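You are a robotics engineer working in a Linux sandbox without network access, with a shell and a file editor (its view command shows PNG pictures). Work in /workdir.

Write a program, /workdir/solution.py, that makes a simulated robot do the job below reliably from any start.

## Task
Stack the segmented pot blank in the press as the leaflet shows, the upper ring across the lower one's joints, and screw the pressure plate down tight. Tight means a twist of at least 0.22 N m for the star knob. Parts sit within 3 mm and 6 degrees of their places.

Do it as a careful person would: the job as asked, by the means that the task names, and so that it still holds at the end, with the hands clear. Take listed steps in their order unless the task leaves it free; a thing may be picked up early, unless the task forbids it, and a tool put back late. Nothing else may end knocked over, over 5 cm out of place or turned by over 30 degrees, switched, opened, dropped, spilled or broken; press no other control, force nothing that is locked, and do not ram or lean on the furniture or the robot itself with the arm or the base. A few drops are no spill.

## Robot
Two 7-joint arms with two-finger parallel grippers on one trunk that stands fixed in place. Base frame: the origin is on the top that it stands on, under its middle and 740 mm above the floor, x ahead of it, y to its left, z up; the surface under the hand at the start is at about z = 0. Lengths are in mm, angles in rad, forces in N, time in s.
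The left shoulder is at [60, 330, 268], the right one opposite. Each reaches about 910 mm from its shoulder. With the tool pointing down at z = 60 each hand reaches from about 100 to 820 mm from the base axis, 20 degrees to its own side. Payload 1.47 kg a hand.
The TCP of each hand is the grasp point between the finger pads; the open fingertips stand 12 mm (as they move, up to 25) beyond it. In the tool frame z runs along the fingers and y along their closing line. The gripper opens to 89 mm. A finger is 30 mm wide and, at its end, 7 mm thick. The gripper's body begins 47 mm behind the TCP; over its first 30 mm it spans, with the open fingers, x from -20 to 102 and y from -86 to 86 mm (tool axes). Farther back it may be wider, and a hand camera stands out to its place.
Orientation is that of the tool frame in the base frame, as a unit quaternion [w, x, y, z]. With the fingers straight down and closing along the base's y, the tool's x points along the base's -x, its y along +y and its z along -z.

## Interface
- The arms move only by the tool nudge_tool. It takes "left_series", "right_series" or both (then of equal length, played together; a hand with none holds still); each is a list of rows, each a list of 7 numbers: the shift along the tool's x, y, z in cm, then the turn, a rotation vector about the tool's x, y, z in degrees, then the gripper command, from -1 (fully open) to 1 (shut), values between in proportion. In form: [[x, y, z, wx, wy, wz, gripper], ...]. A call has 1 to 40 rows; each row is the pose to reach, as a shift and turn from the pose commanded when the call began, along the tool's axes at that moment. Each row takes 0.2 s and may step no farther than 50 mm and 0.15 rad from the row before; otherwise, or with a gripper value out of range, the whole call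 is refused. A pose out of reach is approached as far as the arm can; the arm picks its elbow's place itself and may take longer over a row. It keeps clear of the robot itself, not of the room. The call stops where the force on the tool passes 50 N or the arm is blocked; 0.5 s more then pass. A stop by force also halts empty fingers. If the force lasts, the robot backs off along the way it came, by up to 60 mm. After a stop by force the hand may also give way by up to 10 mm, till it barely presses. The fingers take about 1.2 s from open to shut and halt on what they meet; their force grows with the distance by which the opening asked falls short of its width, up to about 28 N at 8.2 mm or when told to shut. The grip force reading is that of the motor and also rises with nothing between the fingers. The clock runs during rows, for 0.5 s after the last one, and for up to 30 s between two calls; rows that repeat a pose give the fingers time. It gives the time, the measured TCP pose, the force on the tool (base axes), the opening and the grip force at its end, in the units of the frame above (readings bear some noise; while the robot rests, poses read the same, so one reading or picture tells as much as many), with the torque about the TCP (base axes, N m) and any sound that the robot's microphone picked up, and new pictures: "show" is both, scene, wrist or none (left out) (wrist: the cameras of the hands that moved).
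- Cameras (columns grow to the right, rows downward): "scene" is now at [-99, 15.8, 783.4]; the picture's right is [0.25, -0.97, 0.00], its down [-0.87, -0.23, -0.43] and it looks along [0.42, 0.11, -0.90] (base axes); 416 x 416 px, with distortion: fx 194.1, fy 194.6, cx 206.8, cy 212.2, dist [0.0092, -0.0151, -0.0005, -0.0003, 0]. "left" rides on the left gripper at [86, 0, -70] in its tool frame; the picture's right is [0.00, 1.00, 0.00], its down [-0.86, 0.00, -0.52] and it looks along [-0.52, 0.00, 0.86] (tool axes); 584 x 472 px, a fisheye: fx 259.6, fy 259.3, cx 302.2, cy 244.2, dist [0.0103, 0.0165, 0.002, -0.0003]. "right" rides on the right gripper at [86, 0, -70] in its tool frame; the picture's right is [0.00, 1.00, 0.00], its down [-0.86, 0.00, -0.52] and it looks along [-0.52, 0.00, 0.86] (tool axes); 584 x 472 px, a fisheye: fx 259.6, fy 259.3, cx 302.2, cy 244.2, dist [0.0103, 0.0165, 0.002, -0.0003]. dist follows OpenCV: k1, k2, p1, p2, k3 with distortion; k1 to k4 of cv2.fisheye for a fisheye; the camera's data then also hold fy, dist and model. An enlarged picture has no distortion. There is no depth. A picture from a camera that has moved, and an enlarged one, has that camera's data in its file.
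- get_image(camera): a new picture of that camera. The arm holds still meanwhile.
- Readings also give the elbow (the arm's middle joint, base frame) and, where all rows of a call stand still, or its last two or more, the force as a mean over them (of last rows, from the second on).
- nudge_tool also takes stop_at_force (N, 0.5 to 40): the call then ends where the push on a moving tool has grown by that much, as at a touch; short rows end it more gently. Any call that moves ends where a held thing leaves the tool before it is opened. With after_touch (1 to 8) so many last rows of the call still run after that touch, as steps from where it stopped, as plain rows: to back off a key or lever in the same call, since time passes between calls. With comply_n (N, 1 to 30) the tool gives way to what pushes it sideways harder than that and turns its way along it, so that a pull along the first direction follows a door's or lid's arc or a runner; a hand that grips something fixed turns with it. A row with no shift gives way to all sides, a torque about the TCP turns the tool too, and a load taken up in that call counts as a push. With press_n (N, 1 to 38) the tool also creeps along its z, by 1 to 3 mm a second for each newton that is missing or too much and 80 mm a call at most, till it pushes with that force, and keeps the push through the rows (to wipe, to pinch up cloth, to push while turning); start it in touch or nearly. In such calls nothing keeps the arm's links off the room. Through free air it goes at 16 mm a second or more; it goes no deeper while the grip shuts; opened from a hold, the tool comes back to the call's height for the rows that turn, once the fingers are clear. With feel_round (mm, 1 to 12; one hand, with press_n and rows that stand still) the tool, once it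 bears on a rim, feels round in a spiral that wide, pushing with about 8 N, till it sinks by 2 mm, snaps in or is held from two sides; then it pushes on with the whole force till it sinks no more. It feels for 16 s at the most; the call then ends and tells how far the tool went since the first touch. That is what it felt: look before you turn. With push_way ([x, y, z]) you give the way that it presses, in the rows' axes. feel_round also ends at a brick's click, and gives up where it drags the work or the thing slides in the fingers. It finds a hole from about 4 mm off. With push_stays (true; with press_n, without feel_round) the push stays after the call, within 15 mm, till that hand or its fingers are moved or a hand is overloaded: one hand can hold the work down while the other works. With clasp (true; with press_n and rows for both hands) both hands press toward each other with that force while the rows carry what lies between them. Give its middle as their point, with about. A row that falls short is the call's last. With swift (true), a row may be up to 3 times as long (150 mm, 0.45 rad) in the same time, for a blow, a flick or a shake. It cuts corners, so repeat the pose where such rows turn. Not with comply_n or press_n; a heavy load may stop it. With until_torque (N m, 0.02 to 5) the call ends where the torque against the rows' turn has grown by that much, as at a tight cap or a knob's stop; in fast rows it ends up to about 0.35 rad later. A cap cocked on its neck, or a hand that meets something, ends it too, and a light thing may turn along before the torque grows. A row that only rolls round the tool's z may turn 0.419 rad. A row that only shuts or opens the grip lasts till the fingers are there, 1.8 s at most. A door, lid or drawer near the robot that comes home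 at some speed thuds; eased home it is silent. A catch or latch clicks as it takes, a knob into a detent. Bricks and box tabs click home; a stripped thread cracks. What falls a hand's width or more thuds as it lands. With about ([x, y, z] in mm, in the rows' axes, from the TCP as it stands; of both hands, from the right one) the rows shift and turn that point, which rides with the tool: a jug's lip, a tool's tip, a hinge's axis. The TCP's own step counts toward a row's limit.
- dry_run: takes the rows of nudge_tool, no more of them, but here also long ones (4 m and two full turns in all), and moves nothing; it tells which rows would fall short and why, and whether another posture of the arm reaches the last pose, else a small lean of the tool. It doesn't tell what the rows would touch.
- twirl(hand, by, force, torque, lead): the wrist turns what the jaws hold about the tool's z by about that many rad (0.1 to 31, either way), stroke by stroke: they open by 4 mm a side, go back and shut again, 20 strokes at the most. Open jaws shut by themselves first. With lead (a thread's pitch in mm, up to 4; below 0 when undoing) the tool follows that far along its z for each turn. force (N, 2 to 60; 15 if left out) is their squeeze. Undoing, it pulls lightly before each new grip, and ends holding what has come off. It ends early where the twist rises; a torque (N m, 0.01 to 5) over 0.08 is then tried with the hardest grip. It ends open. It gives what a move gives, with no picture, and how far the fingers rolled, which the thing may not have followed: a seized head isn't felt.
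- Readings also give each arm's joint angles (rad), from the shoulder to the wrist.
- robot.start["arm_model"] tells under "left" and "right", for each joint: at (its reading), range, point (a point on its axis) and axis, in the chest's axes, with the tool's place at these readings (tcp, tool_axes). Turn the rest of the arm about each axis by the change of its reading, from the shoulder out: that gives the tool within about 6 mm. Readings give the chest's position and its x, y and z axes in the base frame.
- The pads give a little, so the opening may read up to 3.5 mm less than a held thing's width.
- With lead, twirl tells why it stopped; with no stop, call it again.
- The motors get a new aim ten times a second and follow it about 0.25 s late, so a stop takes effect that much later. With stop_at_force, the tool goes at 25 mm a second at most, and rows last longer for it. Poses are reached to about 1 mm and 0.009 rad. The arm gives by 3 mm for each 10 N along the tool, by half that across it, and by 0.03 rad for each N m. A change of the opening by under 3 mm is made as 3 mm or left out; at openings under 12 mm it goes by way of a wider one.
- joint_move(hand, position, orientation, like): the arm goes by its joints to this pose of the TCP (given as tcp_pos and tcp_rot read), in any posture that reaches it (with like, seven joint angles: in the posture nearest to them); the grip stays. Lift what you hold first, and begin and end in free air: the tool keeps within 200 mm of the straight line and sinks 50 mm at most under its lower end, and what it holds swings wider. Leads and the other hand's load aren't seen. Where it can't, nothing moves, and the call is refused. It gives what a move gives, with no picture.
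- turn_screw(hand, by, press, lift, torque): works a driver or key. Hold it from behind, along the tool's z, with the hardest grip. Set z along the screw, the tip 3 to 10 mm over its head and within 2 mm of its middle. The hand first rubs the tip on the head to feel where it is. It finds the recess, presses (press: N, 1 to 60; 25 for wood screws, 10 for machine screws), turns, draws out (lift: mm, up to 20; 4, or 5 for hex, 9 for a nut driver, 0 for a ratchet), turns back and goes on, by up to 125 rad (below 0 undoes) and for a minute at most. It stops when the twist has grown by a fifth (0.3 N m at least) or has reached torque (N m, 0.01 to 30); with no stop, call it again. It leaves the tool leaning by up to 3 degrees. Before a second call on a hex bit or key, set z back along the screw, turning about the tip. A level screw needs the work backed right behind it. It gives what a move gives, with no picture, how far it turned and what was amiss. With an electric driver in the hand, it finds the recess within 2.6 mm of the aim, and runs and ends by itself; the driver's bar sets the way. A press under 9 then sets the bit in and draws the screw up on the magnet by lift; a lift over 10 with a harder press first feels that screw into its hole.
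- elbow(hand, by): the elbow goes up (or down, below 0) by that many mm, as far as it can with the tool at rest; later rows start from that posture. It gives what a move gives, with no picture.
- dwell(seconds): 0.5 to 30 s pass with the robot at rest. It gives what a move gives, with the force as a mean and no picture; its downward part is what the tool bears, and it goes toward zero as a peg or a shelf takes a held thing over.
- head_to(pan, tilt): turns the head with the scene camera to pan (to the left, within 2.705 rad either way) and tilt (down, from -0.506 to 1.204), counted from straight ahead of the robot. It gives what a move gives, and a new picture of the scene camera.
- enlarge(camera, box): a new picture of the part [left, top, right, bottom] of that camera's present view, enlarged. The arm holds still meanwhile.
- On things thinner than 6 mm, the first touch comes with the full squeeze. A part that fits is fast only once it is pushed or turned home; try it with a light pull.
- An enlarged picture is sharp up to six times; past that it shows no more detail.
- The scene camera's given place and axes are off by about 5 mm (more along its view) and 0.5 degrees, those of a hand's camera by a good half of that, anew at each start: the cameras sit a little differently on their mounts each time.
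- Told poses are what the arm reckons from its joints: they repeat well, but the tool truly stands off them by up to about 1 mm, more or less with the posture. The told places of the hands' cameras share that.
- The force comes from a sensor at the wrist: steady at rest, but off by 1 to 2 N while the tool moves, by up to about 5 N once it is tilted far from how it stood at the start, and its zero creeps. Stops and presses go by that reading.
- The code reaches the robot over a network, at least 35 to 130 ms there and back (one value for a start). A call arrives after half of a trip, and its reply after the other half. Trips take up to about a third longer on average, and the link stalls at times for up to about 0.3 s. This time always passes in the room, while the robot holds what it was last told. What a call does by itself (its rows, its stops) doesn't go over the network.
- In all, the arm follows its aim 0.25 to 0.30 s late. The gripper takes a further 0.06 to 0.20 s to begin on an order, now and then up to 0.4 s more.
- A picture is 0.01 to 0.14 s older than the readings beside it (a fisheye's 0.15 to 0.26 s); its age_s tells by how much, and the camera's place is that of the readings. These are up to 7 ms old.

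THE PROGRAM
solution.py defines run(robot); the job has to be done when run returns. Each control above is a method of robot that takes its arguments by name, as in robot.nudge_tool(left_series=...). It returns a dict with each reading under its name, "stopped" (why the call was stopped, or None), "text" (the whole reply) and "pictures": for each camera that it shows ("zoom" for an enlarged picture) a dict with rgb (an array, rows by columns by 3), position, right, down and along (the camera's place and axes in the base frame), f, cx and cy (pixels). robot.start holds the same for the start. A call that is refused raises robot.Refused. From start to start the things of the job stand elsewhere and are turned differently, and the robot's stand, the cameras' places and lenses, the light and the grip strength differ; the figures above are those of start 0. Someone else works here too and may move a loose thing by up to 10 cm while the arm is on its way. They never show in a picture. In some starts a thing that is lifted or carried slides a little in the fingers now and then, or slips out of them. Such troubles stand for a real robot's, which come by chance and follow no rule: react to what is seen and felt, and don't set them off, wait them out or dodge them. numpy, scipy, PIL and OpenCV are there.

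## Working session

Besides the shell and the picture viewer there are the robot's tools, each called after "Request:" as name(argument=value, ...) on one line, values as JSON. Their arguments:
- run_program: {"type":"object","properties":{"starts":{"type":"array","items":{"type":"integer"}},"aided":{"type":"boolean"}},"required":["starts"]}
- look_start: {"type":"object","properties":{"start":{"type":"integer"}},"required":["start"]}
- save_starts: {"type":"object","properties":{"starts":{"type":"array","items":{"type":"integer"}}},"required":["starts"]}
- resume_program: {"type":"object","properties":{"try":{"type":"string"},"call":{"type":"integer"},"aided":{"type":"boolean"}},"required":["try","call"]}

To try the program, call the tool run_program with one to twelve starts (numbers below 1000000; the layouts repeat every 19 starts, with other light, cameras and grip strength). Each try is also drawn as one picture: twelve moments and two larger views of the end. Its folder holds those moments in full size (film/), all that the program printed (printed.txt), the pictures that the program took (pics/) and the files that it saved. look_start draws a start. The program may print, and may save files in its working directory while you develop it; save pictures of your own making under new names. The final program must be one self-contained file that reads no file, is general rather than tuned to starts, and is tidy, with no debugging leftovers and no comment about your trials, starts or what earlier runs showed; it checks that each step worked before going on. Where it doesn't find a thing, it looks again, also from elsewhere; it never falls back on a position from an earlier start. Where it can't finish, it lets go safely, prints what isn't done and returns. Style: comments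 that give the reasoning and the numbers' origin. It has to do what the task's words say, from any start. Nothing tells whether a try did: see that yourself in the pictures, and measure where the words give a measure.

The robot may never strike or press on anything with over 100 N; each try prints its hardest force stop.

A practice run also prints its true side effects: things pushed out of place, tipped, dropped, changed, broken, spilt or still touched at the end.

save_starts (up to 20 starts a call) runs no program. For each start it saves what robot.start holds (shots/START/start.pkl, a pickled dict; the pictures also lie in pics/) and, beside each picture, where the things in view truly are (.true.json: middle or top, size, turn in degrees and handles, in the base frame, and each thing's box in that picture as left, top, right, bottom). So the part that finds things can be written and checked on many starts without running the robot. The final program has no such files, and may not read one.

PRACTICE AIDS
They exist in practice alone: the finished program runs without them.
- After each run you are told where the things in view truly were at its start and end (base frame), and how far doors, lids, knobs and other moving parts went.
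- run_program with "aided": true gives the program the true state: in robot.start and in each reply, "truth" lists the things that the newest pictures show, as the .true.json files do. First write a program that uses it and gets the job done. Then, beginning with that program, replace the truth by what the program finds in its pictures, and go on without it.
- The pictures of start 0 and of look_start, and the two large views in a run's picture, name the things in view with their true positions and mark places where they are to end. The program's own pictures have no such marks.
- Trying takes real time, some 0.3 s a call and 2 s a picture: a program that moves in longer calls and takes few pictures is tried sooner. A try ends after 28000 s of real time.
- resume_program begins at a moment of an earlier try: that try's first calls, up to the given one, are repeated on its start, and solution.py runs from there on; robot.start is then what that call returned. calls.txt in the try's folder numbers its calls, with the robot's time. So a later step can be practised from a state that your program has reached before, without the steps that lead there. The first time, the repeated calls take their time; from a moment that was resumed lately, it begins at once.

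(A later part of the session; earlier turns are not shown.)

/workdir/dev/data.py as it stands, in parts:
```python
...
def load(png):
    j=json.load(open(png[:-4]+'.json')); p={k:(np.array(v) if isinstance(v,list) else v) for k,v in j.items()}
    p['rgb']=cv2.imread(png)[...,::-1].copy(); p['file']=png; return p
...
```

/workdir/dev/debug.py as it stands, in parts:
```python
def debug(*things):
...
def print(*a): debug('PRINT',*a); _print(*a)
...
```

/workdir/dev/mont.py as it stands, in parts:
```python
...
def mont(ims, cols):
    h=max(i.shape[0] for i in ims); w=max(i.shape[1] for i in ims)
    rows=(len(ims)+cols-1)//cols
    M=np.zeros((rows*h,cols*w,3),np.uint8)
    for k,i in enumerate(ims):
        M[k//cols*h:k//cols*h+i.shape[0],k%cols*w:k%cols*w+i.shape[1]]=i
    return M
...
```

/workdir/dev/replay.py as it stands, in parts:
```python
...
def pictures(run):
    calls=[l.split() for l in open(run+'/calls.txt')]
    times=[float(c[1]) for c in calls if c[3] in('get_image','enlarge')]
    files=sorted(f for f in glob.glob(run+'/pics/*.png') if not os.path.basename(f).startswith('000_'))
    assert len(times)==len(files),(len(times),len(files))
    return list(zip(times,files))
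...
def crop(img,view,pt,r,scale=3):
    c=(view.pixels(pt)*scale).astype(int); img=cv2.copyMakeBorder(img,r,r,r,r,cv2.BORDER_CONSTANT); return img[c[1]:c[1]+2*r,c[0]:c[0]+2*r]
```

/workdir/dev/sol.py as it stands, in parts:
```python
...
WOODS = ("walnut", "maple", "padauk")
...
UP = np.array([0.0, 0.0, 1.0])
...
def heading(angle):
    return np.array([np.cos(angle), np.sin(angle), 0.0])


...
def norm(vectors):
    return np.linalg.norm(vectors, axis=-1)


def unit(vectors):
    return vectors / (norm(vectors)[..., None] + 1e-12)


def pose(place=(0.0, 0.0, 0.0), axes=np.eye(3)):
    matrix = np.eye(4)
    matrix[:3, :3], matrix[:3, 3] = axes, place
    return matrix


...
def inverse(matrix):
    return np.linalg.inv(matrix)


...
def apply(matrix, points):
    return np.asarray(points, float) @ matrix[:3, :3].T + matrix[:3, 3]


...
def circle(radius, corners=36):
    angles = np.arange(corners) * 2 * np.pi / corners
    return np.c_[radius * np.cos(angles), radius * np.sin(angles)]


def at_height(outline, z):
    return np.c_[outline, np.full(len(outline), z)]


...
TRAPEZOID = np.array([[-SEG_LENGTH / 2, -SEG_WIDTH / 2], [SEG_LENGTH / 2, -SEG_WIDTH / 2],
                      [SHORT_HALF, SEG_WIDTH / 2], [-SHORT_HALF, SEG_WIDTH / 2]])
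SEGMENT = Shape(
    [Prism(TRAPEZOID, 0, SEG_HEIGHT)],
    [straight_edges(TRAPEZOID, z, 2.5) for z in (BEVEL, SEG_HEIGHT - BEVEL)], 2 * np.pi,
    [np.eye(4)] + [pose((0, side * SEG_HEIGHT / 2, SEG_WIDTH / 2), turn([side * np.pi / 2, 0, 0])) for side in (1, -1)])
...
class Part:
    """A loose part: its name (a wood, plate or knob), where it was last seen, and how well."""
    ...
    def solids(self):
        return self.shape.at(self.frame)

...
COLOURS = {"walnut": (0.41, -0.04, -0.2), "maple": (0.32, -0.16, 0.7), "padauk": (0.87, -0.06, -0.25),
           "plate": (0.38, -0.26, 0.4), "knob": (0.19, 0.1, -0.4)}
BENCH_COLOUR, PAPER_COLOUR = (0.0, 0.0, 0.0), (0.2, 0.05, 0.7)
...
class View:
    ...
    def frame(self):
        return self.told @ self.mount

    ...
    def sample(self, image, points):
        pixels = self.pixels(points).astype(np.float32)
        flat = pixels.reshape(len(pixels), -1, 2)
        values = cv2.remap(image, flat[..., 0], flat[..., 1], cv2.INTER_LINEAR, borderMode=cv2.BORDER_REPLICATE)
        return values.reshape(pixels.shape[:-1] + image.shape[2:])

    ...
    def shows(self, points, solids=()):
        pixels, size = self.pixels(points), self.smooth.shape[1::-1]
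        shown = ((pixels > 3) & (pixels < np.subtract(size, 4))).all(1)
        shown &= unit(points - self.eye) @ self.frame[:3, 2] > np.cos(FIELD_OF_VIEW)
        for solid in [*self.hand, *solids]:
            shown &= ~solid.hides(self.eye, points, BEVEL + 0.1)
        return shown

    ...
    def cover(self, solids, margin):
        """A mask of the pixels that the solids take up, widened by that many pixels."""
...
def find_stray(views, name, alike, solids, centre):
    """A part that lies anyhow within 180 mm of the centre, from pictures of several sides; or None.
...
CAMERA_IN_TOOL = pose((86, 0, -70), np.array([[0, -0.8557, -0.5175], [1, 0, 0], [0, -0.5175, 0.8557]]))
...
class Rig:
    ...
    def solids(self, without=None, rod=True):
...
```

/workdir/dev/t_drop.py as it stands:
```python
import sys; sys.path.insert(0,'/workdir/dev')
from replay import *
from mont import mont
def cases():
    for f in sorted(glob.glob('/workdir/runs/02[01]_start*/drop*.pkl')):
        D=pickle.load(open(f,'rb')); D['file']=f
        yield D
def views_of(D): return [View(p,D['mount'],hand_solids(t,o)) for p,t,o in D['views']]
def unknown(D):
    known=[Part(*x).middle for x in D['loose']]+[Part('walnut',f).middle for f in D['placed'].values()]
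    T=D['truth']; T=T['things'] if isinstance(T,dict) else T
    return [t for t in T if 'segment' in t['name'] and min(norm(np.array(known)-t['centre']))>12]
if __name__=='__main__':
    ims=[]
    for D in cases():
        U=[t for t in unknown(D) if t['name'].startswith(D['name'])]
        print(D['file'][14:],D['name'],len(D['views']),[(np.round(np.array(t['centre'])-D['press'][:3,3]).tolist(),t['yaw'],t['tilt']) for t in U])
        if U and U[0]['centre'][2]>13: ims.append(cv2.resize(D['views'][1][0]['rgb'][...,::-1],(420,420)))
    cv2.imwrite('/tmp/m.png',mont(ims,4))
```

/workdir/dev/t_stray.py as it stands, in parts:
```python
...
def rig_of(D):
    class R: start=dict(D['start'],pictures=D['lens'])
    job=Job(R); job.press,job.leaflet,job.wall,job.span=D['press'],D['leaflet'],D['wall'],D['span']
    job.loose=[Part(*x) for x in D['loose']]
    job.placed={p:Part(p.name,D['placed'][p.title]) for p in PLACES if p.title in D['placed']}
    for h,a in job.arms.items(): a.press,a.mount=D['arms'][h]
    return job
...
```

```bash
cd /workdir; grep -n -A60 "DROP.*first walnut segment of the upper" runs/022_start3/debug.txt | cut -c1-200; grep -n -B40 -A25 "passed its limit" runs/022_start15/debug.txt | cut -c1-220
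```

```text
105:388 DROP 46.22 first walnut segment of the upper ring
106-389 PRINT At the first walnut segment of the upper ring: the walnut slipped out of the fingers.
107-407 parked right <-2.46 0.03 1.25 1.65 0.01 1.70 -0.01>
108-425 parked left <-2.12 0.02 0.91 1.65 0.02 1.70 -0.02>
109-443 parked right <-2.35 0.03 1.14 1.65 0.01 1.70 -0.01>
110-461 parked left <-2.04 0.02 0.82 1.65 0.02 1.70 -0.02>
111-479 parked right <-2.00 0.02 0.78 1.65 0.02 1.70 -0.02>
112-497 parked left <-2.31 0.02 1.09 1.65 0.02 1.70 -0.01>
113-520     stray? 0.13 1.04 0.64 (296.7 192.4 52.2 | 36.5 103.5 115.5)
114-520     stray? 0.05 0.90 0.48 (326.8 185.5 51.5 | -125.0 27.0 78.3)
115-520     stray? 0.16 1.03 0.59 (302.7 213.2 61.4 | 83.6 99.8 -111.9)
116-520     stray? 0.15 1.03 0.59 (290.6 195.3 57.4 | -86.8 -8.7 -63.8)
117-520     stray? 0.12 1.05 0.57 (306.2 211.8 62.1 | 80.9 108.3 -112.6)
118-520     stray? 0.15 1.01 0.57 (302.3 213.6 61.4 | 82.5 101.4 -111.7)
119-520     stray? 0.12 1.03 0.61 (309.4 210.4 55.0 | 95.0 -24.1 -30.3)
120-520     stray? 0.15 1.04 0.60 (302.0 213.5 61.1 | 82.4 100.3 -111.9)
121-520     stray? 0.06 0.96 0.55 (310.4 198.3 44.4 | 81.8 -41.6 131.0)
122-520     stray? 0.17 1.04 0.59 (292.9 194.1 60.3 | -84.1 -10.8 -63.7)
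123-520 stray walnut [350.6 190.4 0.0] None
124-544     stray? 0.13 0.92 0.51 (317.6 187.3 58.6 | -128.8 31.6 68.1)
125-544     stray? 0.10 0.91 0.47 (317.8 189.1 61.0 | -138.4 34.4 70.4)
126-544     stray? 0.08 1.03 0.62 (320.6 204.3 50.3 | 106.8 25.4 -67.6)
127-544     stray? 0.04 0.94 0.55 (308.4 186.9 42.2 | -55.4 61.2 25.9)
128-544     stray? 0.14 0.92 0.53 (304.6 202.3 48.6 | 69.6 -47.1 133.2)
129-544     stray? 0.12 0.94 0.52 (304.7 200.1 47.8 | 71.8 -34.9 133.5)
130-544     stray? 0.09 1.01 0.60 (320.0 204.5 51.6 | 106.4 26.5 -67.6)
131-544     stray? 0.15 0.91 0.52 (318.0 188.0 58.5 | -127.6 29.6 66.2)
132-544     stray? 0.11 0.92 0.48 (317.6 188.9 61.2 | -137.1 34.5 69.4)
133-544     stray? 0.15 0.92 0.54 (318.1 188.0 58.5 | -127.5 30.4 66.7)
134-544 stray walnut [313.7 219.0 0.0] None
135-568     press (0.2 -0.1 0.0 | 0.0 0.0 0.0) 0.81
136-568 review first walnut segment of the lower ring (0.4 0.6 0.0 | -0.0 -0.0 -0.1) 2.67
137-568 review second walnut segment of the lower ring (0.3 -0.5 -0.0 | 0.0 -0.0 -0.0) 1.91
138-568 review first maple segment of the lower ring (0.1 -0.2 -0.0 | 0.0 0.0 -0.1) 2.90
139-568 review second maple segment of the lower ring (-0.7 -0.1 -0.0 | 0.0 -0.0 -0.2) 3.60
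140-568 review first padauk segment of the lower ring (-0.8 -0.4 -0.0 | 0.0 0.0 -0.1) 2.63
141-568 review second padauk segment of the lower ring (-1.4 0.2 -0.0 | -0.0 -0.0 -0.2) 2.57
142-568 FILL first walnut segment of the upper ring
143-578 parked right <-2.31 0.02 1.10 1.65 0.01 1.70 -0.01>
144-583 pick walnut left <0.00 -0.28 0.00 8.00> 41.00 1.32 (147.0 536.9 -0.0 | -0.0 -0.0 -54.1) 2.35
145-588 gripped 24.00 [0.1 0.0 -0.3] [0.2 -0.5 -0.2]
146-600 line up first walnut segment of the upper ring slid (-0.2 -0.2 0.9 | 0.0 -0.2 0.1) 1.40
147-600     press (-0.4 0.1 0.0 | -0.0 0.0 -0.0) 0.77
148-603 out [0.0 -0.2 0.4] [0.9 -1.1 0.2]
149-606 in [0.5 -0.6 1.7] [0.8 -1.0 0.4]
150-608 STOP nudge_tool stopped in row 4 (left hand): F 4 <[396.4 210.7 77.6] [1.0 -1.0 0.8]>
151-608 down [0.3 -1.0 0.3] [1.0 -1.0 0.8]
152-609 open 28.80 [1.0 -1.1 0.4]
153-613     press (-0.5 0.3 0.0 | -0.0 0.0 -0.0) 0.78
154-613 placed (-0.3 1.2 -0.0 | 0.0 -0.0 -0.9) 1.64 0.32
155-613 FILL second walnut segment of the upper ring
156-613 PRINT At the second walnut segment of the upper ring: no walnut is to be found.
157-628 parked left <-2.01 0.02 0.78 1.65 0.02 1.70 -0.02>
158-647 parked right <-2.12 0.02 0.91 1.65 0.02 1.70 -0.02>
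159-665 parked left <-2.40 0.03 1.19 1.65 0.01 1.70 -0.01>
160-684 parked right <-2.09 0.01 0.87 1.66 0.02 1.70 -0.02>
161-702 parked left <-2.02 0.01 0.80 1.65 0.02 1.70 -0.02>
162-719 parked right <-2.25 0.03 1.04 1.65 0.02 1.70 -0.02>
163-737     stray? 0.01 1.00 0.42 (291.0 196.6 61.5 | -106.5 -10.0 -60.3)
164-737     stray? -0.01 0.96 0.42 (298.2 204.5 63.0 | 35.1 156.7 11.5)
165-737     stray? 0.00 1.00 0.41 (304.0 213.8 57.5 | 74.4 81.4 -132.1)
55-325     stray? 0.55 1.36 1.58 (313.2 79.0 34.1 | 81.3 66.9 69.1)
56-325     stray? 0.56 1.37 1.59 (313.3 79.1 34.8 | 81.0 68.2 68.6)
57-325     stray? 0.52 1.37 1.55 (315.4 75.1 31.9 | 66.6 55.9 76.9)
58-325     stray? 0.54 1.51 1.75 (333.6 76.6 29.1 | -65.5 -66.0 68.4)
59-325 stray maple [349.9 90.8 -0.0] (316.1 78.2 31.7 | -55.9 57.4 -76.7)
60-350 pick maple left <0 0.52 24 2.80> 33.00 1.23 (316.2 75.4 31.7 | -53.4 60.6 -79.3) 1.61
61-360 gripped 0.00 [0.1 0.2 -0.3] [0.1 0.5 0.1]
62-361 PRINT At the first maple segment of the lower ring: the fingers missed the maple.
63-373 pick maple left <0 0.52 24 5> 28.00 2.00 (319.1 82.8 32.6 | -59.4 52.7 -72.9) 1.62
64-379 gripped 0.00 [-0.3 -0.2 0.2] [-1.2 -0.1 -0.1]
65-381 PRINT At the first maple segment of the lower ring: the fingers missed the maple.
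66-390 pick maple left <0 0.52 21 5> 28.00 1.95 (322.2 86.8 33.6 | -65.9 43.2 -65.0) 1.93
67-390 PRINT At the first maple segment of the lower ring: the maple lies otherwise than it seemed to.
68-403 pick walnut left <-1.57 0.00 18.00 8.00> 88.00 0.00 (299.8 91.5 18.0 | 0.0 0.0 -90.4) 1.85
69-409 gripped 71.30 [0.2 -0.2 0.5] [0.1 0.5 0.9]
70-419 STOP nudge_tool stopped in row 8 (left hand): F 9 <[162.2 -46.8 32.1] [0.1 0.4 0.3]>
71-420 STOP nudge_tool stopped in row 3 (left hand): F 3 <[162.2 -46.8 32.1] [0.1 0.8 0.7]>
72-420 put aside (180.0 -47.1 0.0 | -0.0 -0.0 -90.5) [0.2 0.1 0.6]
73-434 parked left <-2.35 0.03 1.14 1.65 0.01 1.70 -0.01>
74-443 pick maple right <3.14 0.52 15 8.00> 33.00 1.75 (324.7 86.2 34.4 | -66.2 42.7 -64.6) 1.37
75-443 PRINT At the second walnut segment of the lower ring: what lies there is no maple.
76-457 parked right <-2.04 0.02 0.83 1.65 0.02 1.71 -0.02>
77-476 parked left <-2.09 0.02 0.87 1.65 0.02 1.70 -0.02>
78-495 parked right <-2.38 0.03 1.17 1.65 0.01 1.70 -0.01>
79-515 parked left <-2.24 0.03 1.03 1.64 0.01 1.70 -0.01>
80-533 parked right <-2.03 0.01 0.81 1.65 0.02 1.70 -0.03>
81-552 parked left <-2.35 0.02 1.13 1.66 0.02 1.70 -0.02>
82-575     stray? 0.42 1.28 1.29 (343.0 87.5 39.6 | -90.4 -49.5 129.0)
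83-575     stray? 0.46 1.07 1.09 (321.3 87.8 46.4 | -34.6 96.9 -2.3)
84-575     stray? 0.39 1.08 0.99 (329.5 91.0 54.1 | 118.8 -68.7 63.8)
85-575     stray? 0.44 1.30 1.31 (324.7 81.1 43.5 | -109.0 -3.9 -92.3)
86-575     stray? 0.42 1.25 1.24 (322.8 81.4 45.0 | -121.7 6.6 -90.1)
87-575     stray? 0.48 1.03 1.08 (340.8 95.8 46.7 | -132.0 -52.8 97.3)
88-575     stray? 0.42 1.31 1.31 (342.9 87.4 39.0 | -89.6 -49.7 127.7)
89-575     stray? 0.47 1.30 1.31 (321.6 87.2 42.2 | -85.7 -1.9 -127.1)
90-575     stray? 0.44 1.10 1.11 (342.8 88.0 40.5 | -98.3 -39.6 137.0)
91-575     stray? 0.44 1.13 1.14 (322.6 80.4 45.5 | -121.0 3.7 -89.8)
92-575 stray maple [349.9 90.8 -0.0] (343.9 91.9 42.4 | 108.5 56.3 -128.1)
93-606 pick maple right <3.14 0.26 -12 5> 28.00 1.98 (344.5 91.8 43.3 | 114.5 56.9 -124.6) 1.59
94-615 gripped 24.40 [-0.7 -0.2 0.3] [-2.7 0.0 2.1]
95:618 STOP joint_move stopped (right hand): the force on the tool passed its limit at 50 N (the readings are from after the stop) 0 <[321.7 94.3 121.9] [-0.5 1.7 0.5]>
96:618 PRINT At the second walnut segment of the lower ring: the right arm was stopped on its way (stopped (right hand): the force on the tool passed its limit at 50 N (the readings are from after the stop); the commande
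97-625 STOP nudge_tool stopped in row 5 (right hand): F 9 <[295.6 -111.8 41.7] [0.0 1.6 1.3]>
98-627 STOP nudge_tool stopped in row 3 (right hand): F 7 <[295.7 -111.7 41.7] [0.1 1.7 1.6]>
99-627 put aside (300.7 -130.5 7.2 | -2.7 -55.4 165.6) [-0.0 0.1 7.0]
100-644     press (0.0 -0.1 -0.0 | 0.0 -0.0 -0.0) 0.91
101-644 review first walnut segment of the lower ring (0.8 0.3 0.0 | 0.0 -0.0 0.1) 2.47
102-644 FILL second walnut segment of the lower ring
103-650 pick walnut right <3.14 0.28 0.00 8.00> 41.00 0.07 (179.8 -46.5 -0.0 | 0.0 0.0 -90.7) 2.47
104-662 gripped 24.10 [-0.4 0.1 0.3] [0.2 0.8 0.7]
105-668 line up second walnut segment of the lower ring slid (0.0 -0.0 -0.1 | 0.0 0.2 -0.1) 1.77
106-668     press (-0.6 -0.0 -0.0 | 0.0 0.0 -0.0) 0.80
107-671 out [0.2 -0.2 -0.1] [0.1 1.0 0.5]
108-673 in [0.3 -0.1 5.6] [0.4 0.8 0.4]
109-676 STOP nudge_tool stopped in row 8 (right hand): F 8 <[300.1 95.8 56.2] [0.1 0.7 1.0]>
110-676 down [0.3 0.2 0.3] [0.1 0.7 1.0]
111-677 open 28.70 [0.1 0.8 0.5]
112-681     press (-0.8 0.3 -0.0 | 0.0 -0.0 0.0) 0.76
113-681 placed (-0.9 -1.0 0.0 | -0.0 -0.0 -0.3) 1.85 0.22
114-681 FILL first maple segment of the lower ring
115-686 pick maple right <3.14 0.28 0.00 8.00> 41.00 0.13 (126.5 171.0 0.0 | 0.0 -0.0 -142.1) 3.86
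116-695 gripped 24.10 [-0.1 0.0 0.6] [0.2 0.6 0.9]
117-701 line up first maple segment of the lower ring slid (-0.1 -0.2 -0.3 | 0.2 -0.1 0.1) 2.21
118-701     press (0.7 0.0 -0.0 | 0.0 -0.0 -0.0) 0.74
119-704 out [-0.2 -0.2 -0.2] [0.1 0.0 -0.1]
120-707 in [-0.3 0.0 6.0] [0.5 0.1 -0.1]
121-710 STOP nudge_tool stopped in row 7 (right hand): F 8 <[379.6 131.4 58.4] [0.5 -0.5 0.5]>
```

```bash
cd /workdir; cat dev/t_stray4.py | head -70; ls runs/022_start3/pics | grep zoom.png | head -20; ls runs/022_start3/state*; cat dev/mont.py
```

```text
import sys; sys.path.insert(0,'/workdir/dev')
from t_drop import *
from t_stray import rig_of
import sol
sol.debug=lambda *a:None
sol.GRAV=float(os.environ.get('G',0.01))
def describe(f,t):
    p=Part('walnut',f); return 'err %s yaw %.0f tilt %.0f/%d'%(np.round(p.middle-t['centre'],1),np.degrees(wrap(azimuth(f[:3,0])-np.radians(t['yaw']),np.pi)),np.degrees(np.arccos(abs(f[2,2]))),min(t['tilt'],180-t['tilt']))
part=int(sys.argv[1])
for i,D in enumerate(cases()):
    if i%2!=part: continue
    job=rig_of(D); V=views_of(D)
    for name in WOODS:
        U=[t for t in unknown(D) if t['name'].startswith(name)]
        if U and (name!=D['name'] or np.abs(np.array(U[0]['centre'])-job.press[:3,3]).max()>162 or len(U)>1): continue
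        if not U and name=='padauk': continue
        same=[s for p in [*job.loose,*job.placed.values()] if p.name==name for s in p.solids()]; t0=time.time()
        sol.LOG.clear()
        p=find_stray(V,name,same,job.solids(),job.press[:3,3]); s=''
        b=max(sol.LOG,key=lambda l:l[0]-9*(l[1]<-.2))
        if U or b[0]>1.1 and b[1]>-.2: print('POS' if U else 'neg',name,D['file'][18:-4],'z',U and U[0]['centre'][2],'%.2f col %.2f edge %.2f'%b[:3],(describe(b[3],U[0]) if U else (Part(name,b[3]).middle-job.press[:3,3]).round()),sum(l[0]>b[0]-.05 for l in sol.LOG))
025_zoom.png
029_zoom.png
032_zoom.png
040_zoom.png
044_zoom.png
048_zoom.png
072_zoom.png
076_zoom.png
079_zoom.png
159_zoom.png
163_zoom.png
166_zoom.png
291_zoom.png
294_zoom.png
298_zoom.png
380_zoom.png
383_zoom.png
386_zoom.png
390_zoom.png
393_zoom.png
runs/022_start3/state_0066.pkl
runs/022_start3/state_0102.pkl
runs/022_start3/state_0137.pkl
runs/022_start3/state_0170.pkl
runs/022_start3/state_0201.pkl
runs/022_start3/state_0239.pkl
runs/022_start3/state_0271.pkl
runs/022_start3/state_0307.pkl
runs/022_start3/state_0362.pkl
runs/022_start3/state_0568.pkl
runs/022_start3/state_0613.pkl
runs/022_start3/state_0784.pkl
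runs/022_start3/state_0951.pkl
runs/022_start3/state_1118.pkl
runs/022_start3/state_1284.pkl
runs/022_start3/state_1451.pkl
import cv2, numpy as np, sys
def mont(ims, cols):
    h=max(i.shape[0] for i in ims); w=max(i.shape[1] for i in ims)
    rows=(len(ims)+cols-1)//cols
    M=np.zeros((rows*h,cols*w,3),np.uint8)
    for k,i in enumerate(ims):
        M[k//cols*h:k//cols*h+i.shape[0],k%cols*w:k%cols*w+i.shape[1]]=i
    return M
if __name__=='__main__':
    out=sys.argv[1]; cols=int(sys.argv[2]); sc=float(sys.argv[3])
    cv2.imwrite(out,mont([cv2.resize(cv2.imread(f),None,fx=sc,fy=sc,interpolation=cv2.INTER_CUBIC if sc>1 else cv2.INTER_AREA) for f in sys.argv[4:]],cols))
```

```bash
cd /workdir; ls runs/022_start3/pics | grep zoom.png | sed -n 19,40p | tr '\n' ' '; P=runs/022_start3/pics; python dev/mont.py /tmp/m.png 3 0.9 $P/390_zoom.png $P/393_zoom.png $P/386_zoom.png; cat dev/t_drop.py dev/t_stray.py | head -90; ls dev
```

```text
390_zoom.png 393_zoom.png 396_zoom.png 399_zoom.png 403_zoom.png 406_zoom.png 492_zoom.png 495_zoom.png 498_zoom.png 502_zoom.png 505_zoom.png 508_zoom.png 511_zoom.png 514_zoom.png 517_zoom.png 573_zoom.png 576_zoom.png 579_zoom.png 582_zoom.png 585_zoom.png 589_zoom.png 592_zoom.png import sys; sys.path.insert(0,'/workdir/dev')
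from replay import *
from mont import mont
def cases():
    for f in sorted(glob.glob('/workdir/runs/02[01]_start*/drop*.pkl')):
        D=pickle.load(open(f,'rb')); D['file']=f
        yield D
def views_of(D): return [View(p,D['mount'],hand_solids(t,o)) for p,t,o in D['views']]
def unknown(D):
    known=[Part(*x).middle for x in D['loose']]+[Part('walnut',f).middle for f in D['placed'].values()]
    T=D['truth']; T=T['things'] if isinstance(T,dict) else T
    return [t for t in T if 'segment' in t['name'] and min(norm(np.array(known)-t['centre']))>12]
if __name__=='__main__':
    ims=[]
    for D in cases():
        U=[t for t in unknown(D) if t['name'].startswith(D['name'])]
        print(D['file'][14:],D['name'],len(D['views']),[(np.round(np.array(t['centre'])-D['press'][:3,3]).tolist(),t['yaw'],t['tilt']) for t in U])
        if U and U[0]['centre'][2]>13: ims.append(cv2.resize(D['views'][1][0]['rgb'][...,::-1],(420,420)))
    cv2.imwrite('/tmp/m.png',mont(ims,4))
import sys; sys.path.insert(0,'/workdir/dev')
from t_drop import *
from scipy.ndimage import map_coordinates
ALL=dict(COLOURS,bench=(0,0,0),paper=(0.2,0.05,0.7))
def evidence(view,name,same):
    misfits={k:norm((view.colours-c)*COLOUR_WEIGHTS) for k,c in ALL.items()}
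    own=misfits.pop(name)
    e=np.clip((np.min(list(misfits.values()),axis=0)-own)/0.05,-1,1).astype(np.float32)
    return np.where(view.cover(same,2),np.minimum(e,0),e)
def rig_of(D):
    class R: start=dict(D['start'],pictures=D['lens'])
    job=Job(R); job.press,job.leaflet,job.wall,job.span=D['press'],D['leaflet'],D['wall'],D['span']
    job.loose=[Part(*x) for x in D['loose']]
    job.placed={p:Part(p.name,D['placed'][p.title]) for p in PLACES if p.title in D['placed']}
    for h,a in job.arms.items(): a.press,a.mount=D['arms'][h]
    return job
if __name__=='__main__':
    ims=[]
    for D in cases():
        U=[t for t in unknown(D) if t['name'].startswith(D['name'])]
        if U[0]['centre'][2]<13: continue
        job=rig_of(D); v=views_of(D)[0]
        same=[s for p in [*job.loose,*job.placed.values()] if p.name==D['name'] for s in p.solids()]
        e=evidence(v,D['name'],same)
        big=cv2.resize(v.lens['rgb'][...,::-1],None,fx=1.5,fy=1.5); E=cv2.resize(np.dstack([(e*127+128).astype(np.uint8)]*3),None,fx=1.5,fy=1.5)
        ims+=[crop(big,v,D['press'][:3,3]+20*UP,140,1.5),crop(E,v,D['press'][:3,3]+20*UP,140,1.5)]
    cv2.imwrite('/tmp/m.png',mont(ims,6))
base.py
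build.sh
data.py
debug.py
drops.py
drops2.py
ed.py
fitlib.py
lay.py
m.png
meas1.py
meas2.py
mkresume.py
mont.py
presses.pkl
replay.py
resume.py
show.sh
sol.py
src_019
stats.py
t_balls.py
t_calib.py
t_calib2.py
t_detect.py
t_drop.py
t_dry.py
t_dry2.py
t_hold.py
t_hold2.py
t_knob.py
t_locate.py
t_plan.py
t_plan2.py
t_ref.py
t_ref2.py
t_rod.py
t_stray.py
t_stray2.py
t_stray3.py
t_stray4.py
t_survey.py
t_true18.py
t_wall.py
t_wall2.py
x0.pkl
```

View /tmp/m.png

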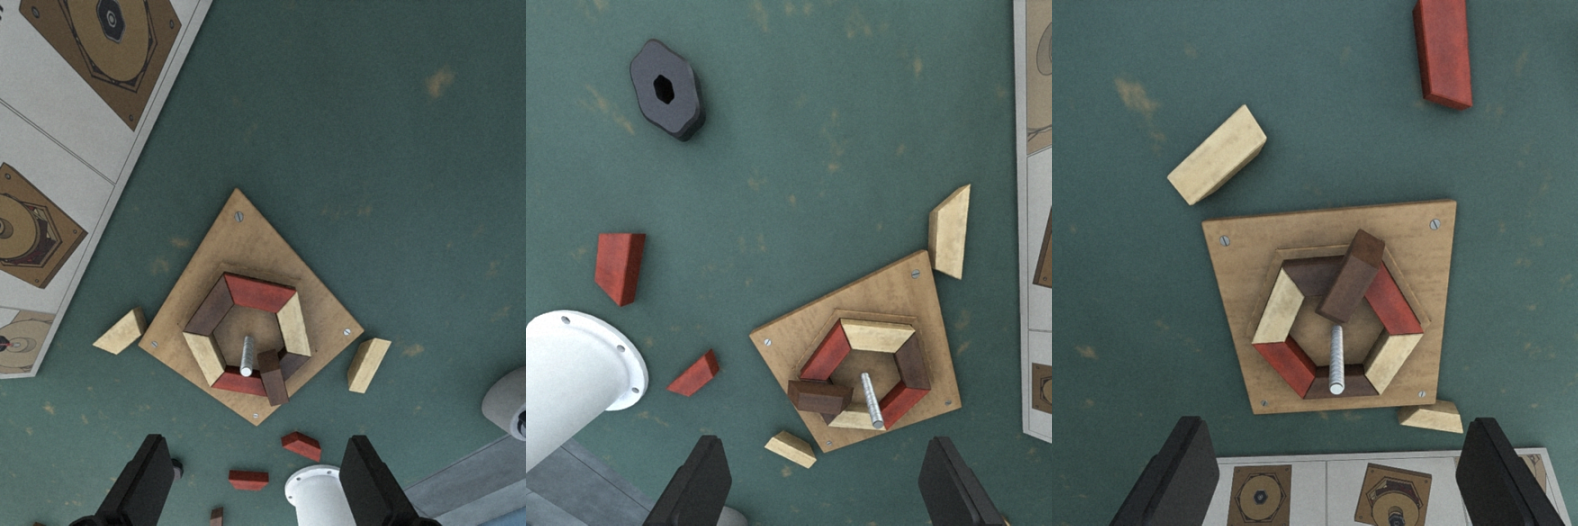

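```bash
cd /workdir; cat dev/replay.py; cat runs/022_start3/pics/386_zoom.json; echo; sed -n 375,396p runs/022_start3/calls.txt | cut -c1-250; ls runs/022_start3 | head -40
```

```text
"""Matches debug lines of a run with its pictures."""
import sys,re; sys.path.insert(0,'/workdir/dev')
from t_detect import *
def frame_of(s):
    v=[float(x) for x in s.replace('|',' ').split()]; return pose(v[:3],turn(np.radians(v[3:])))
def pictures(run):
    calls=[l.split() for l in open(run+'/calls.txt')]
    times=[float(c[1]) for c in calls if c[3] in('get_image','enlarge')]
    files=sorted(f for f in glob.glob(run+'/pics/*.png') if not os.path.basename(f).startswith('000_'))
    assert len(times)==len(files),(len(times),len(files))
    return list(zip(times,files))
def mounts(run):
    return {m[1]:(frame_of(m[2]),frame_of(m[3])) for m in re.finditer(r'calibrated (\w+) \d \((.*?)\) [\d.]+ \((.*?)\)',open(run+'/debug.txt').read())}
def events(run,key):
    P=pictures(run); last=None
    for l in open(run+'/debug.txt'):
        if ' pick ' in l: last=l
        if key in l:
            t=int(l.split()[0]); tt,f=min(P,key=lambda p:abs(p[0]-t-0.5))
            yield l.strip(),f,last
def draw(view,shape,frame,col=(0,255,0),solids=(),scale=3,img=None):
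    if img is None: img=cv2.resize(view.lens['rgb'][...,::-1],None,fx=scale,fy=scale,interpolation=cv2.INTER_CUBIC)
    pts=apply(frame,shape.edges[:,:3]); pts=pts[view.shows(pts,[*shape.at(frame),*solids])]
    for p in (view.pixels(pts)+0.5)*scale-0.5: cv2.circle(img,tuple(np.round(p).astype(int).tolist()),1,col,-1)
    return img
def crop(img,view,pt,r,scale=3):
    c=(view.pixels(pt)*scale).astype(int); img=cv2.copyMakeBorder(img,r,r,r,r,cv2.BORDER_CONSTANT); return img[c[1]:c[1]+2*r,c[0]:c[0]+2*r]
{"position": [225.8, 199.6, 274.2], "right": [0.0777, 0.9969, 0.0026], "down": [0.853, -0.0678, 0.5176], "along": [0.5162, -0.038, -0.8557], "f": 357.1, "cx": 316.8, "cy": 395.2, "age_s": 0.223}
375 600.1 s get_image
376 601.0 s nudge_tool
377 603.2 s nudge_tool
378 604.4 s nudge_tool
379 605.2 s nudge_tool
380 606.0 s nudge_tool
381 606.8 s nudge_tool
382 608.2 s nudge_tool
383 609.8 s nudge_tool
384 610.9 s nudge_tool
385 611.9 s nudge_tool
386 613.0 s dwell
387 613.0 s get_image
388 613.9 s nudge_tool
389 615.7 s nudge_tool
390 622.3 s joint_move
391 623.3 s dwell
392 623.4 s get_image
393 626.1 s joint_move
394 628.6 s joint_move
395 631.1 s joint_move
396 633.4 s joint_move
calls.txt
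debug.txt
film
film.png
pics
printed.txt
solution.py
state_0066.pkl
state_0102.pkl
state_0137.pkl
state_0170.pkl
state_0201.pkl
state_0239.pkl
state_0271.pkl
state_0307.pkl
state_0362.pkl
state_0568.pkl
state_0613.pkl
state_0784.pkl
state_0951.pkl
state_1118.pkl
state_1284.pkl
state_1451.pkl
```

```bash
cd /workdir; sed -n 1,30p dev/t_detect.py; cat > dev/t_s5.py <<'EOF'
import sys; sys.path.insert(0,'/workdir/dev')
from t_drop import *
from t_stray import rig_of
import sol
D0=next(cases())
def picture(f):
    j=json.load(open(f[:-4]+'.json')); j['rgb']=cv2.imread(f)[...,::-1].copy(); return j
def case(run,t,state,hand=None):
    P=[(tt,f) for tt,f in pictures(run) if 'zoom' in f and t-24<tt<=t+1][-3:]
    S=pickle.load(open(f'{run}/state_{state:04d}.pkl','rb'))
    if hand is None:
        last=[l for l in open(run+'/debug.txt') if ' parked ' in l and int(l.split()[0])<t][-1]
        hand='left' if 'right' in last else 'right'
    D=dict(D0,press=S['press'],leaflet=S['leaflet'],wall=S['leaflet'][0,3]+200,span=S['span'],loose=S['loose'],placed=S['placed'],arms={h:a[:2] for h,a in S['arms'].items()},mount=S['arms'][hand][1])
    D['views']=[]
    for _,f in P:
        p=picture(f); axes=Rotation.from_matrix(np.c_[p['right'],p['down'],p['along']]).as_matrix()
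        D['views'].append((p,pose(p['position'],axes)@inverse(CAMERA_IN_TOOL),88.8))
    return D
if __name__=='__main__':
    sol.debug=lambda *a:print(*[np.round(Part('walnut',x).middle,1) if isinstance(x,np.ndarray) else (round(x,2) if isinstance(x,float) else x) for x in a])
    D=case('runs/022_start3',520,568); job=rig_of(D); V=views_of(D); name='walnut'
    same=[s for p in [*job.loose,*job.placed.values()] if p.name==name for s in p.solids()]
    others=[c for o,c in COLOURS.items() if o!=name]+[BENCH_COLOUR,PAPER_COLOUR]
    ims=[]
    for v in V:
        own,*mis=(norm((v.colours-c)*[1,1,.1]) for c in (COLOURS[name],*others))
        lead=np.clip((np.min(mis,axis=0)-own)/0.05,-1,1); e=np.where(v.cover(same,2),np.minimum(lead,0),lead)
        big=cv2.resize(v.lens['rgb'][...,::-1],None,fx=2,fy=2); E=cv2.resize(np.dstack([(e*127+128).astype(np.uint8)]*3),None,fx=2,fy=2)
        ims+=[crop(big,v,D['press'][:3,3]+20*UP,200,2),crop(E,v,D['press'][:3,3]+20*UP,200,2)]
    cv2.imwrite('/tmp/m.png',mont(ims[::2]+ims[1::2],3))
    print(find_stray(V,name,same,job.solids(),job.press[:3,3]))
EOF
python dev/t_s5.py
```

```text
import sys,time; sys.path.insert(0,'/workdir/dev')
from data import *
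from sol import *
np.set_printoptions(precision=2,suppress=True,linewidth=170)
def mkview(p,opening=88.8,mount=np.eye(4)):
    v=View(p,mount,[]); v.hand=hand_solids(v.told@inverse(CAMERA_IN_TOOL),opening); return v
def short(n): return {'pressure plate':'plate','star knob':'knob'}.get(n,n.split()[0])
if __name__=='__main__':
  PR={}
  for s in range(19):
    T=truth(s); t0=time.time()
    V=[mkview(load(f)) for f in sorted(glob.glob(survey_dir(s)+'/pics/0*_[lr]*.png'))]
    press=find_press(V); t1=time.time()
    if press is None: print(s,'NO PRESS'); continue
    PR[s]=press
    leaf=find_leaflet(V,press); L=[t for t in T if t['name']=='leaflet'][0]; t2=time.time()
    print(s,'press',press[:2,3],round(np.degrees(azimuth(press[:3,0])),1),'leaf',None if leaf is None else (leaf[:2,3]-np.array(L['centre'][:2])+[96.5,0],round(np.degrees(azimuth(leaf[:3,0]))-L['yaw']-90)),end=' ')
    seen={}; false=[]
    P=level_pose(*(np.round((press[:2,3]-[0,40])/50)*50+[0,40]),0,0); PR[s]=P
    for h in 'lr':
        W=[v for v in V if v.lens['file'].split('_')[-1][0]==h]
        for v in W: v.mount=np.eye(4)
        fit_edges(W,PRESS,P,(1e-3,)*6,(8,5,3),mount_spreads=(3,3,3,.005,.005,.005))
    for k,v in enumerate(V):
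        for p in find_parts(v,PRESS.at(press)+[LEAFLET.moved(leaf)]):
            i=int(np.argmin([norm(p.middle[:2]-t['centre'][:2]) for t in T])); t=T[i]
            e=norm(p.middle[:2]-t['centre'][:2]); da=np.degrees(wrap(azimuth(p.frame[:3,0])-np.radians(t['yaw']),p.shape.period))
            if e>15 or short(t['name'])!=p.name: false.append((k,p.name,p.middle[:2].round().tolist(),round(p.doubt,1))); continue
            seen.setdefault(i,[]).append((p.doubt,e,da,p.flat))
    best=[min(v) for v in seen.values()]
    stray? 0.11843361 1.0503318 0.64 [303.3 201.2  53. ]
    stray? 0.0965898 1.0765938 0.65 [301.5 201.   52.5]
    stray? 0.17215896 1.0417696 0.59 [298.8 203.5  61.9]
    stray? 0.13820349 1.0413158 0.65 [302.6 201.6  53.4]
    stray? 0.10366215 0.8871966 0.47 [315.2 193.   52.3]
    stray? 0.14853345 1.0377303 0.6 [295.9 204.8  58.5]
    stray? 0.052991986 0.98713285 0.56 [319.  191.9  48. ]
    stray? 0.15684794 1.0213245 0.58 [296.6 204.3  59.9]
    stray? 0.13131134 1.0440007 0.64 [303.1 201.4  53. ]
    stray? 0.1477268 1.0341358 0.6 [295.9 204.7  58.2]
None
```

View /tmp/m.png

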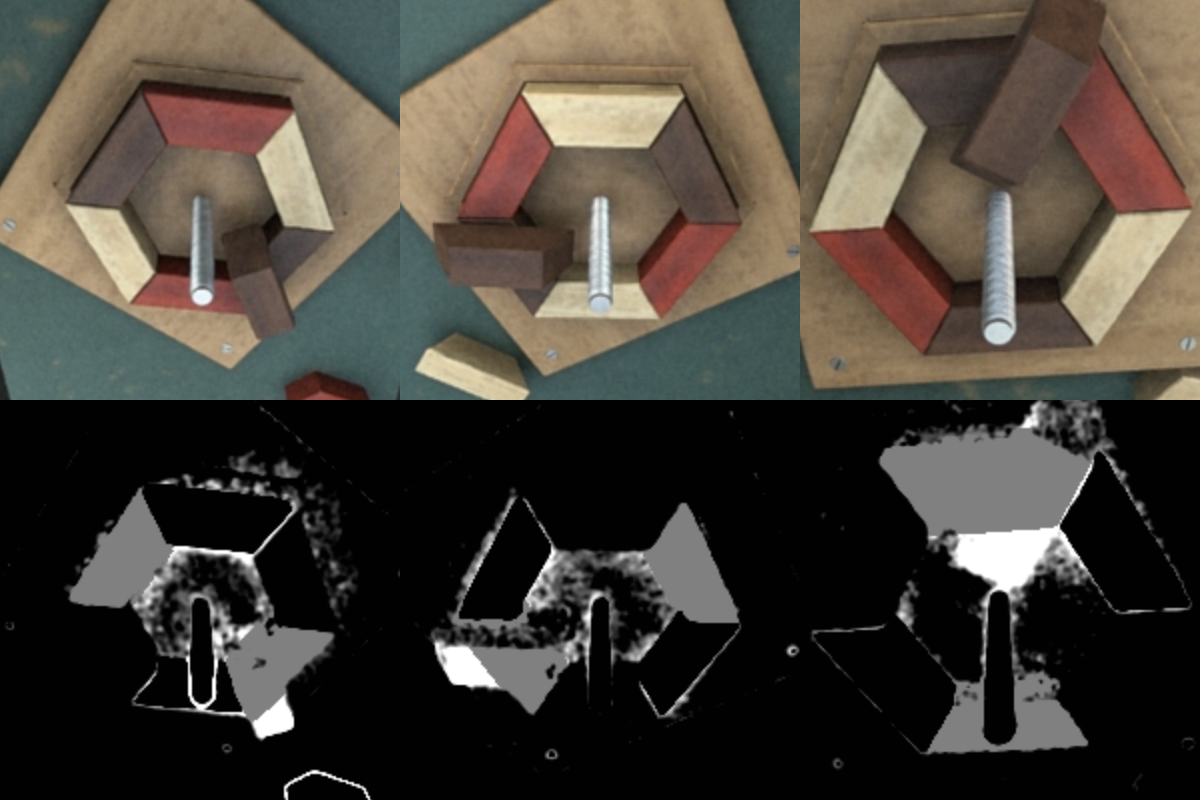

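```bash
cd /workdir; cat > dev/t_s6.py <<'EOF'
import sys; sys.path.insert(0,'/workdir/dev')
from t_s5 import *
def face_points(part):
    out=[]
    top=at_height(TRAPEZOID,22); bot=at_height(TRAPEZOID,0)
    quads=[top]+[np.array([bot[i],bot[(i+1)%4],top[(i+1)%4],top[i]]) for i in range(4)]
    for k,q in enumerate(quads):
        u,v=[a.ravel()[:,None] for a in np.meshgrid(np.linspace(.2,.8,5),np.linspace(.3,.7,3))]
        p=(1-u)*(1-v)*q[0]+u*(1-v)*q[1]+u*v*q[2]+(1-u)*v*q[3]
        n=unit(np.cross(q[1]-q[0],q[2]-q[1]))
        out.append((k,apply(part.frame,p),part.frame[:3,:3]@n))
    return out
rows=[]
for D in cases():
    job=rig_of(D)
    for v in views_of(D):
        for p in [*job.placed.values(),*job.loose]:
            if p.shape is not SEGMENT or norm(p.middle-job.press[:3,3])>230: continue
            for k,pts,n in face_points(p):
                c=unit(v.eye-pts.mean(0))@n
                if c<0.3: continue
                ok=v.shows(pts,job.solids(without=p))
                if ok.sum()>8: rows.append((WOODS.index(p.name),k>0,*np.median(v.sample(v.colours,pts[ok]),axis=0)))
        for r,lab in ((25,3),(88,4)):
            for a in np.arange(12)*np.pi/6:
                pts=job.press[:3,3]+18*UP+np.array([(r+d)*heading(a+e) for d in (-3,0,3) for e in (-.04,0,.04)])
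                ok=v.shows(pts,job.solids()[2:])
                if ok.all(): rows.append((lab,0,*np.median(v.sample(v.colours,pts),axis=0)))
R=np.array(rows,float); np.save('/tmp/cols.npy',R)
for lab,nm in enumerate([*WOODS,'inner board','outer board']):
    for side in (0,1):
        r=R[(R[:,0]==lab)&(R[:,1]==side),2:]
        if len(r): print(nm,side,len(r),*np.percentile(r,[10,50,90],axis=0))
img=np.full((700,1400,3),255,np.uint8)
cols=[(40,40,40),(0,200,200),(0,0,255),(255,0,0),(0,180,0)]
for lab,side,r,b,g in R:
    for off,y in ((0,350-b*500),(700,350-g*200)):
        cv2.circle(img,(int(off+r*450+20),int(y)),3,cols[int(lab)],-1 if side else 1)
cv2.imwrite('/tmp/m.png',img)
EOF
python dev/t_s6.py
```

```text
walnut 0 188 [ 0.39 -0.08 -0.39] [ 0.41 -0.05 -0.18] [ 0.44 -0.02  0.02]
walnut 1 136 [ 0.44 -0.26 -1.32] [ 0.5  -0.19 -1.03] [ 0.61 -0.13 -0.5 ]
maple 0 177 [ 0.26 -0.18  0.58] [ 0.31 -0.15  0.67] [ 0.33 -0.1   0.85]
maple 1 118 [ 0.31 -0.27 -0.33] [ 0.35 -0.24 -0.07] [ 0.4  -0.2   0.23]
padauk 0 130 [ 0.76 -0.09 -0.36] [ 0.82 -0.05 -0.19] [ 0.89 -0.03  0.01]
padauk 1 81 [ 0.62 -0.3  -1.28] [ 0.95 -0.2  -1.08] [ 1.02 -0.15 -0.74]
inner board 0 863 [ 0.37 -0.23 -0.14] [ 0.4  -0.19  0.17] [ 0.42 -0.14  0.41]
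outer board 0 876 [ 0.38 -0.24  0.17] [ 0.4  -0.2   0.35] [ 0.42 -0.17  0.47]
```

View /tmp/m.png

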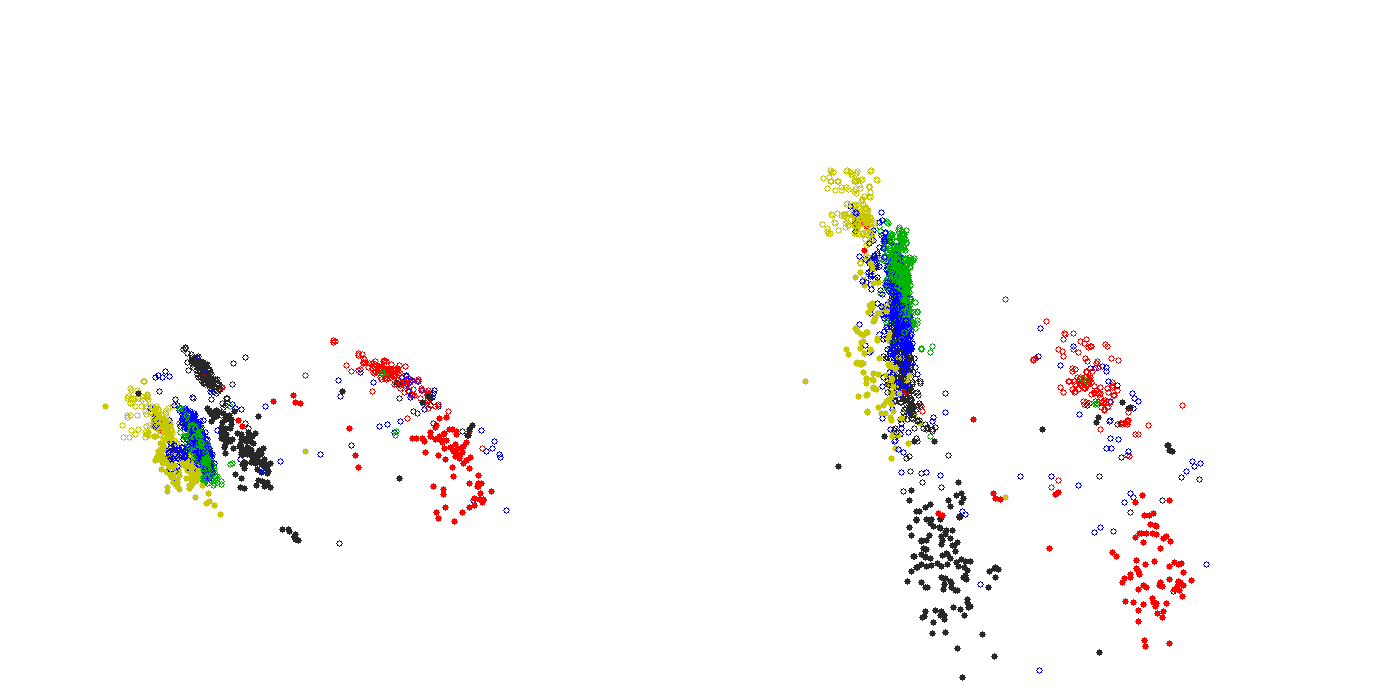

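```bash
cd /workdir; cat > /tmp/c.py <<'EOF'
import numpy as np, itertools
R=np.load('/tmp/cols.npy')
C={"walnut": (0.41, -0.04, -0.2), "maple": (0.32, -0.16, 0.7), "padauk": (0.87, -0.06, -0.25),"plate": (0.38, -0.26, 0.4), "knob": (0.19, 0.1, -0.4)}
def ev(shade,steps,w,board,bsteps):
    P=[(i,np.array(C[n])+s*np.array(shade)) for i,n in enumerate(C) for s in (steps if i<3 else [0])]
    P=[(min(i,3) if i!=4 else 5,c) for i,c in P]+[(3,np.array(board)+[0,0,-s]) for s in bsteps]+[(6,np.zeros(3)),(6,np.array((.2,.05,.7)))]
    d=np.array([np.linalg.norm((R[:,2:]-c)*[1,1,w],axis=1) for _,c in P]); lab=np.array([i for i,_ in P])
    out=[]
    for k in range(3):
        lead=np.clip((d[lab!=k].min(0)-d[lab==k].min(0))/.05,-1,1)
        out+=[lead[(R[:,0]==k)&(R[:,1]==0)].mean(),lead[(R[:,0]==k)&(R[:,1]==1)].mean(),lead[R[:,0]==3].mean(),lead[R[:,0]==4].mean()]
    return np.round(out,2)
print('cols: per wood top, side, inner board, outer board')
print('old',ev((0,0,0),[0],.1,(0,0,0),[0]))
for sh in [(0.07,-0.12,-0.8),(0.05,-0.11,-0.8),(0.04,-0.1,-0.8)]:
  for w in (.1,.15,.2):
    for bs in ([0],[0,.3]):
        print(sh,w,bs,ev(sh,[0,.5,1],w,(0.4,-.2,.3),bs))
EOF
python /tmp/c.py
```

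```text
cols: per wood top, side, inner board, outer board
old [ 0.93 -0.05 -0.89 -1.    0.99 -0.64 -0.46 -0.51  0.93  0.78 -0.9  -0.99]
(0.07, -0.12, -0.8) 0.1 [0] [ 0.94  0.75 -0.9  -1.    0.98  0.47 -0.5  -0.5   0.93  0.78 -0.9  -0.99]
(0.07, -0.12, -0.8) 0.1 [0, 0.3] [ 0.93  0.74 -0.92 -1.    0.98  0.39 -0.58 -0.51  0.93  0.78 -0.9  -0.99]
(0.07, -0.12, -0.8) 0.15 [0] [ 0.94  0.79 -0.9  -1.    0.98  0.63 -0.46 -0.49  0.93  0.78 -0.9  -0.99]
(0.07, -0.12, -0.8) 0.15 [0, 0.3] [ 0.93  0.78 -0.92 -1.    0.98  0.39 -0.59 -0.5   0.93  0.78 -0.9  -0.99]
(0.07, -0.12, -0.8) 0.2 [0] [ 0.94  0.81 -0.89 -1.    0.98  0.68 -0.41 -0.46  0.93  0.78 -0.9  -0.99]
(0.07, -0.12, -0.8) 0.2 [0, 0.3] [ 0.93  0.8  -0.92 -1.    0.98  0.36 -0.59 -0.48  0.93  0.78 -0.9  -0.99]
(0.05, -0.11, -0.8) 0.1 [0] [ 0.93  0.75 -0.9  -1.    0.98  0.56 -0.59 -0.63  0.93  0.78 -0.9  -0.99]
(0.05, -0.11, -0.8) 0.1 [0, 0.3] [ 0.93  0.74 -0.92 -1.    0.98  0.48 -0.66 -0.63  0.93  0.78 -0.9  -0.99]
(0.05, -0.11, -0.8) 0.15 [0] [ 0.93  0.79 -0.9  -1.    0.98  0.7  -0.54 -0.62  0.93  0.78 -0.9  -0.99]
(0.05, -0.11, -0.8) 0.15 [0, 0.3] [ 0.93  0.78 -0.92 -1.    0.98  0.48 -0.66 -0.63  0.93  0.78 -0.9  -0.99]
(0.05, -0.11, -0.8) 0.2 [0] [ 0.94  0.81 -0.9  -1.    0.98  0.73 -0.48 -0.59  0.93  0.78 -0.9  -0.99]
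(0.05, -0.11, -0.8) 0.2 [0, 0.3] [ 0.93  0.8  -0.92 -1.    0.98  0.46 -0.65 -0.61  0.93  0.78 -0.9  -0.99]
(0.04, -0.1, -0.8) 0.1 [0] [ 0.93  0.74 -0.9  -1.    0.98  0.57 -0.62 -0.68  0.93  0.78 -0.9  -0.99]
(0.04, -0.1, -0.8) 0.1 [0, 0.3] [ 0.93  0.72 -0.92 -1.    0.98  0.48 -0.68 -0.69  0.93  0.78 -0.9  -0.99]
(0.04, -0.1, -0.8) 0.15 [0] [ 0.93  0.79 -0.9  -1.    0.98  0.7  -0.56 -0.68  0.93  0.78 -0.9  -0.99]
(0.04, -0.1, -0.8) 0.15 [0, 0.3] [ 0.93  0.78 -0.92 -1.    0.98  0.49 -0.69 -0.69  0.93  0.78 -0.9  -0.99]
(0.04, -0.1, -0.8) 0.2 [0] [ 0.93  0.81 -0.9  -1.    0.98  0.75 -0.5  -0.66  0.93  0.78 -0.9  -0.99]
(0.04, -0.1, -0.8) 0.2 [0, 0.3] [ 0.93  0.8  -0.92 -1.    0.98  0.49 -0.68 -0.67  0.93  0.78 -0.9  -0.99]
```

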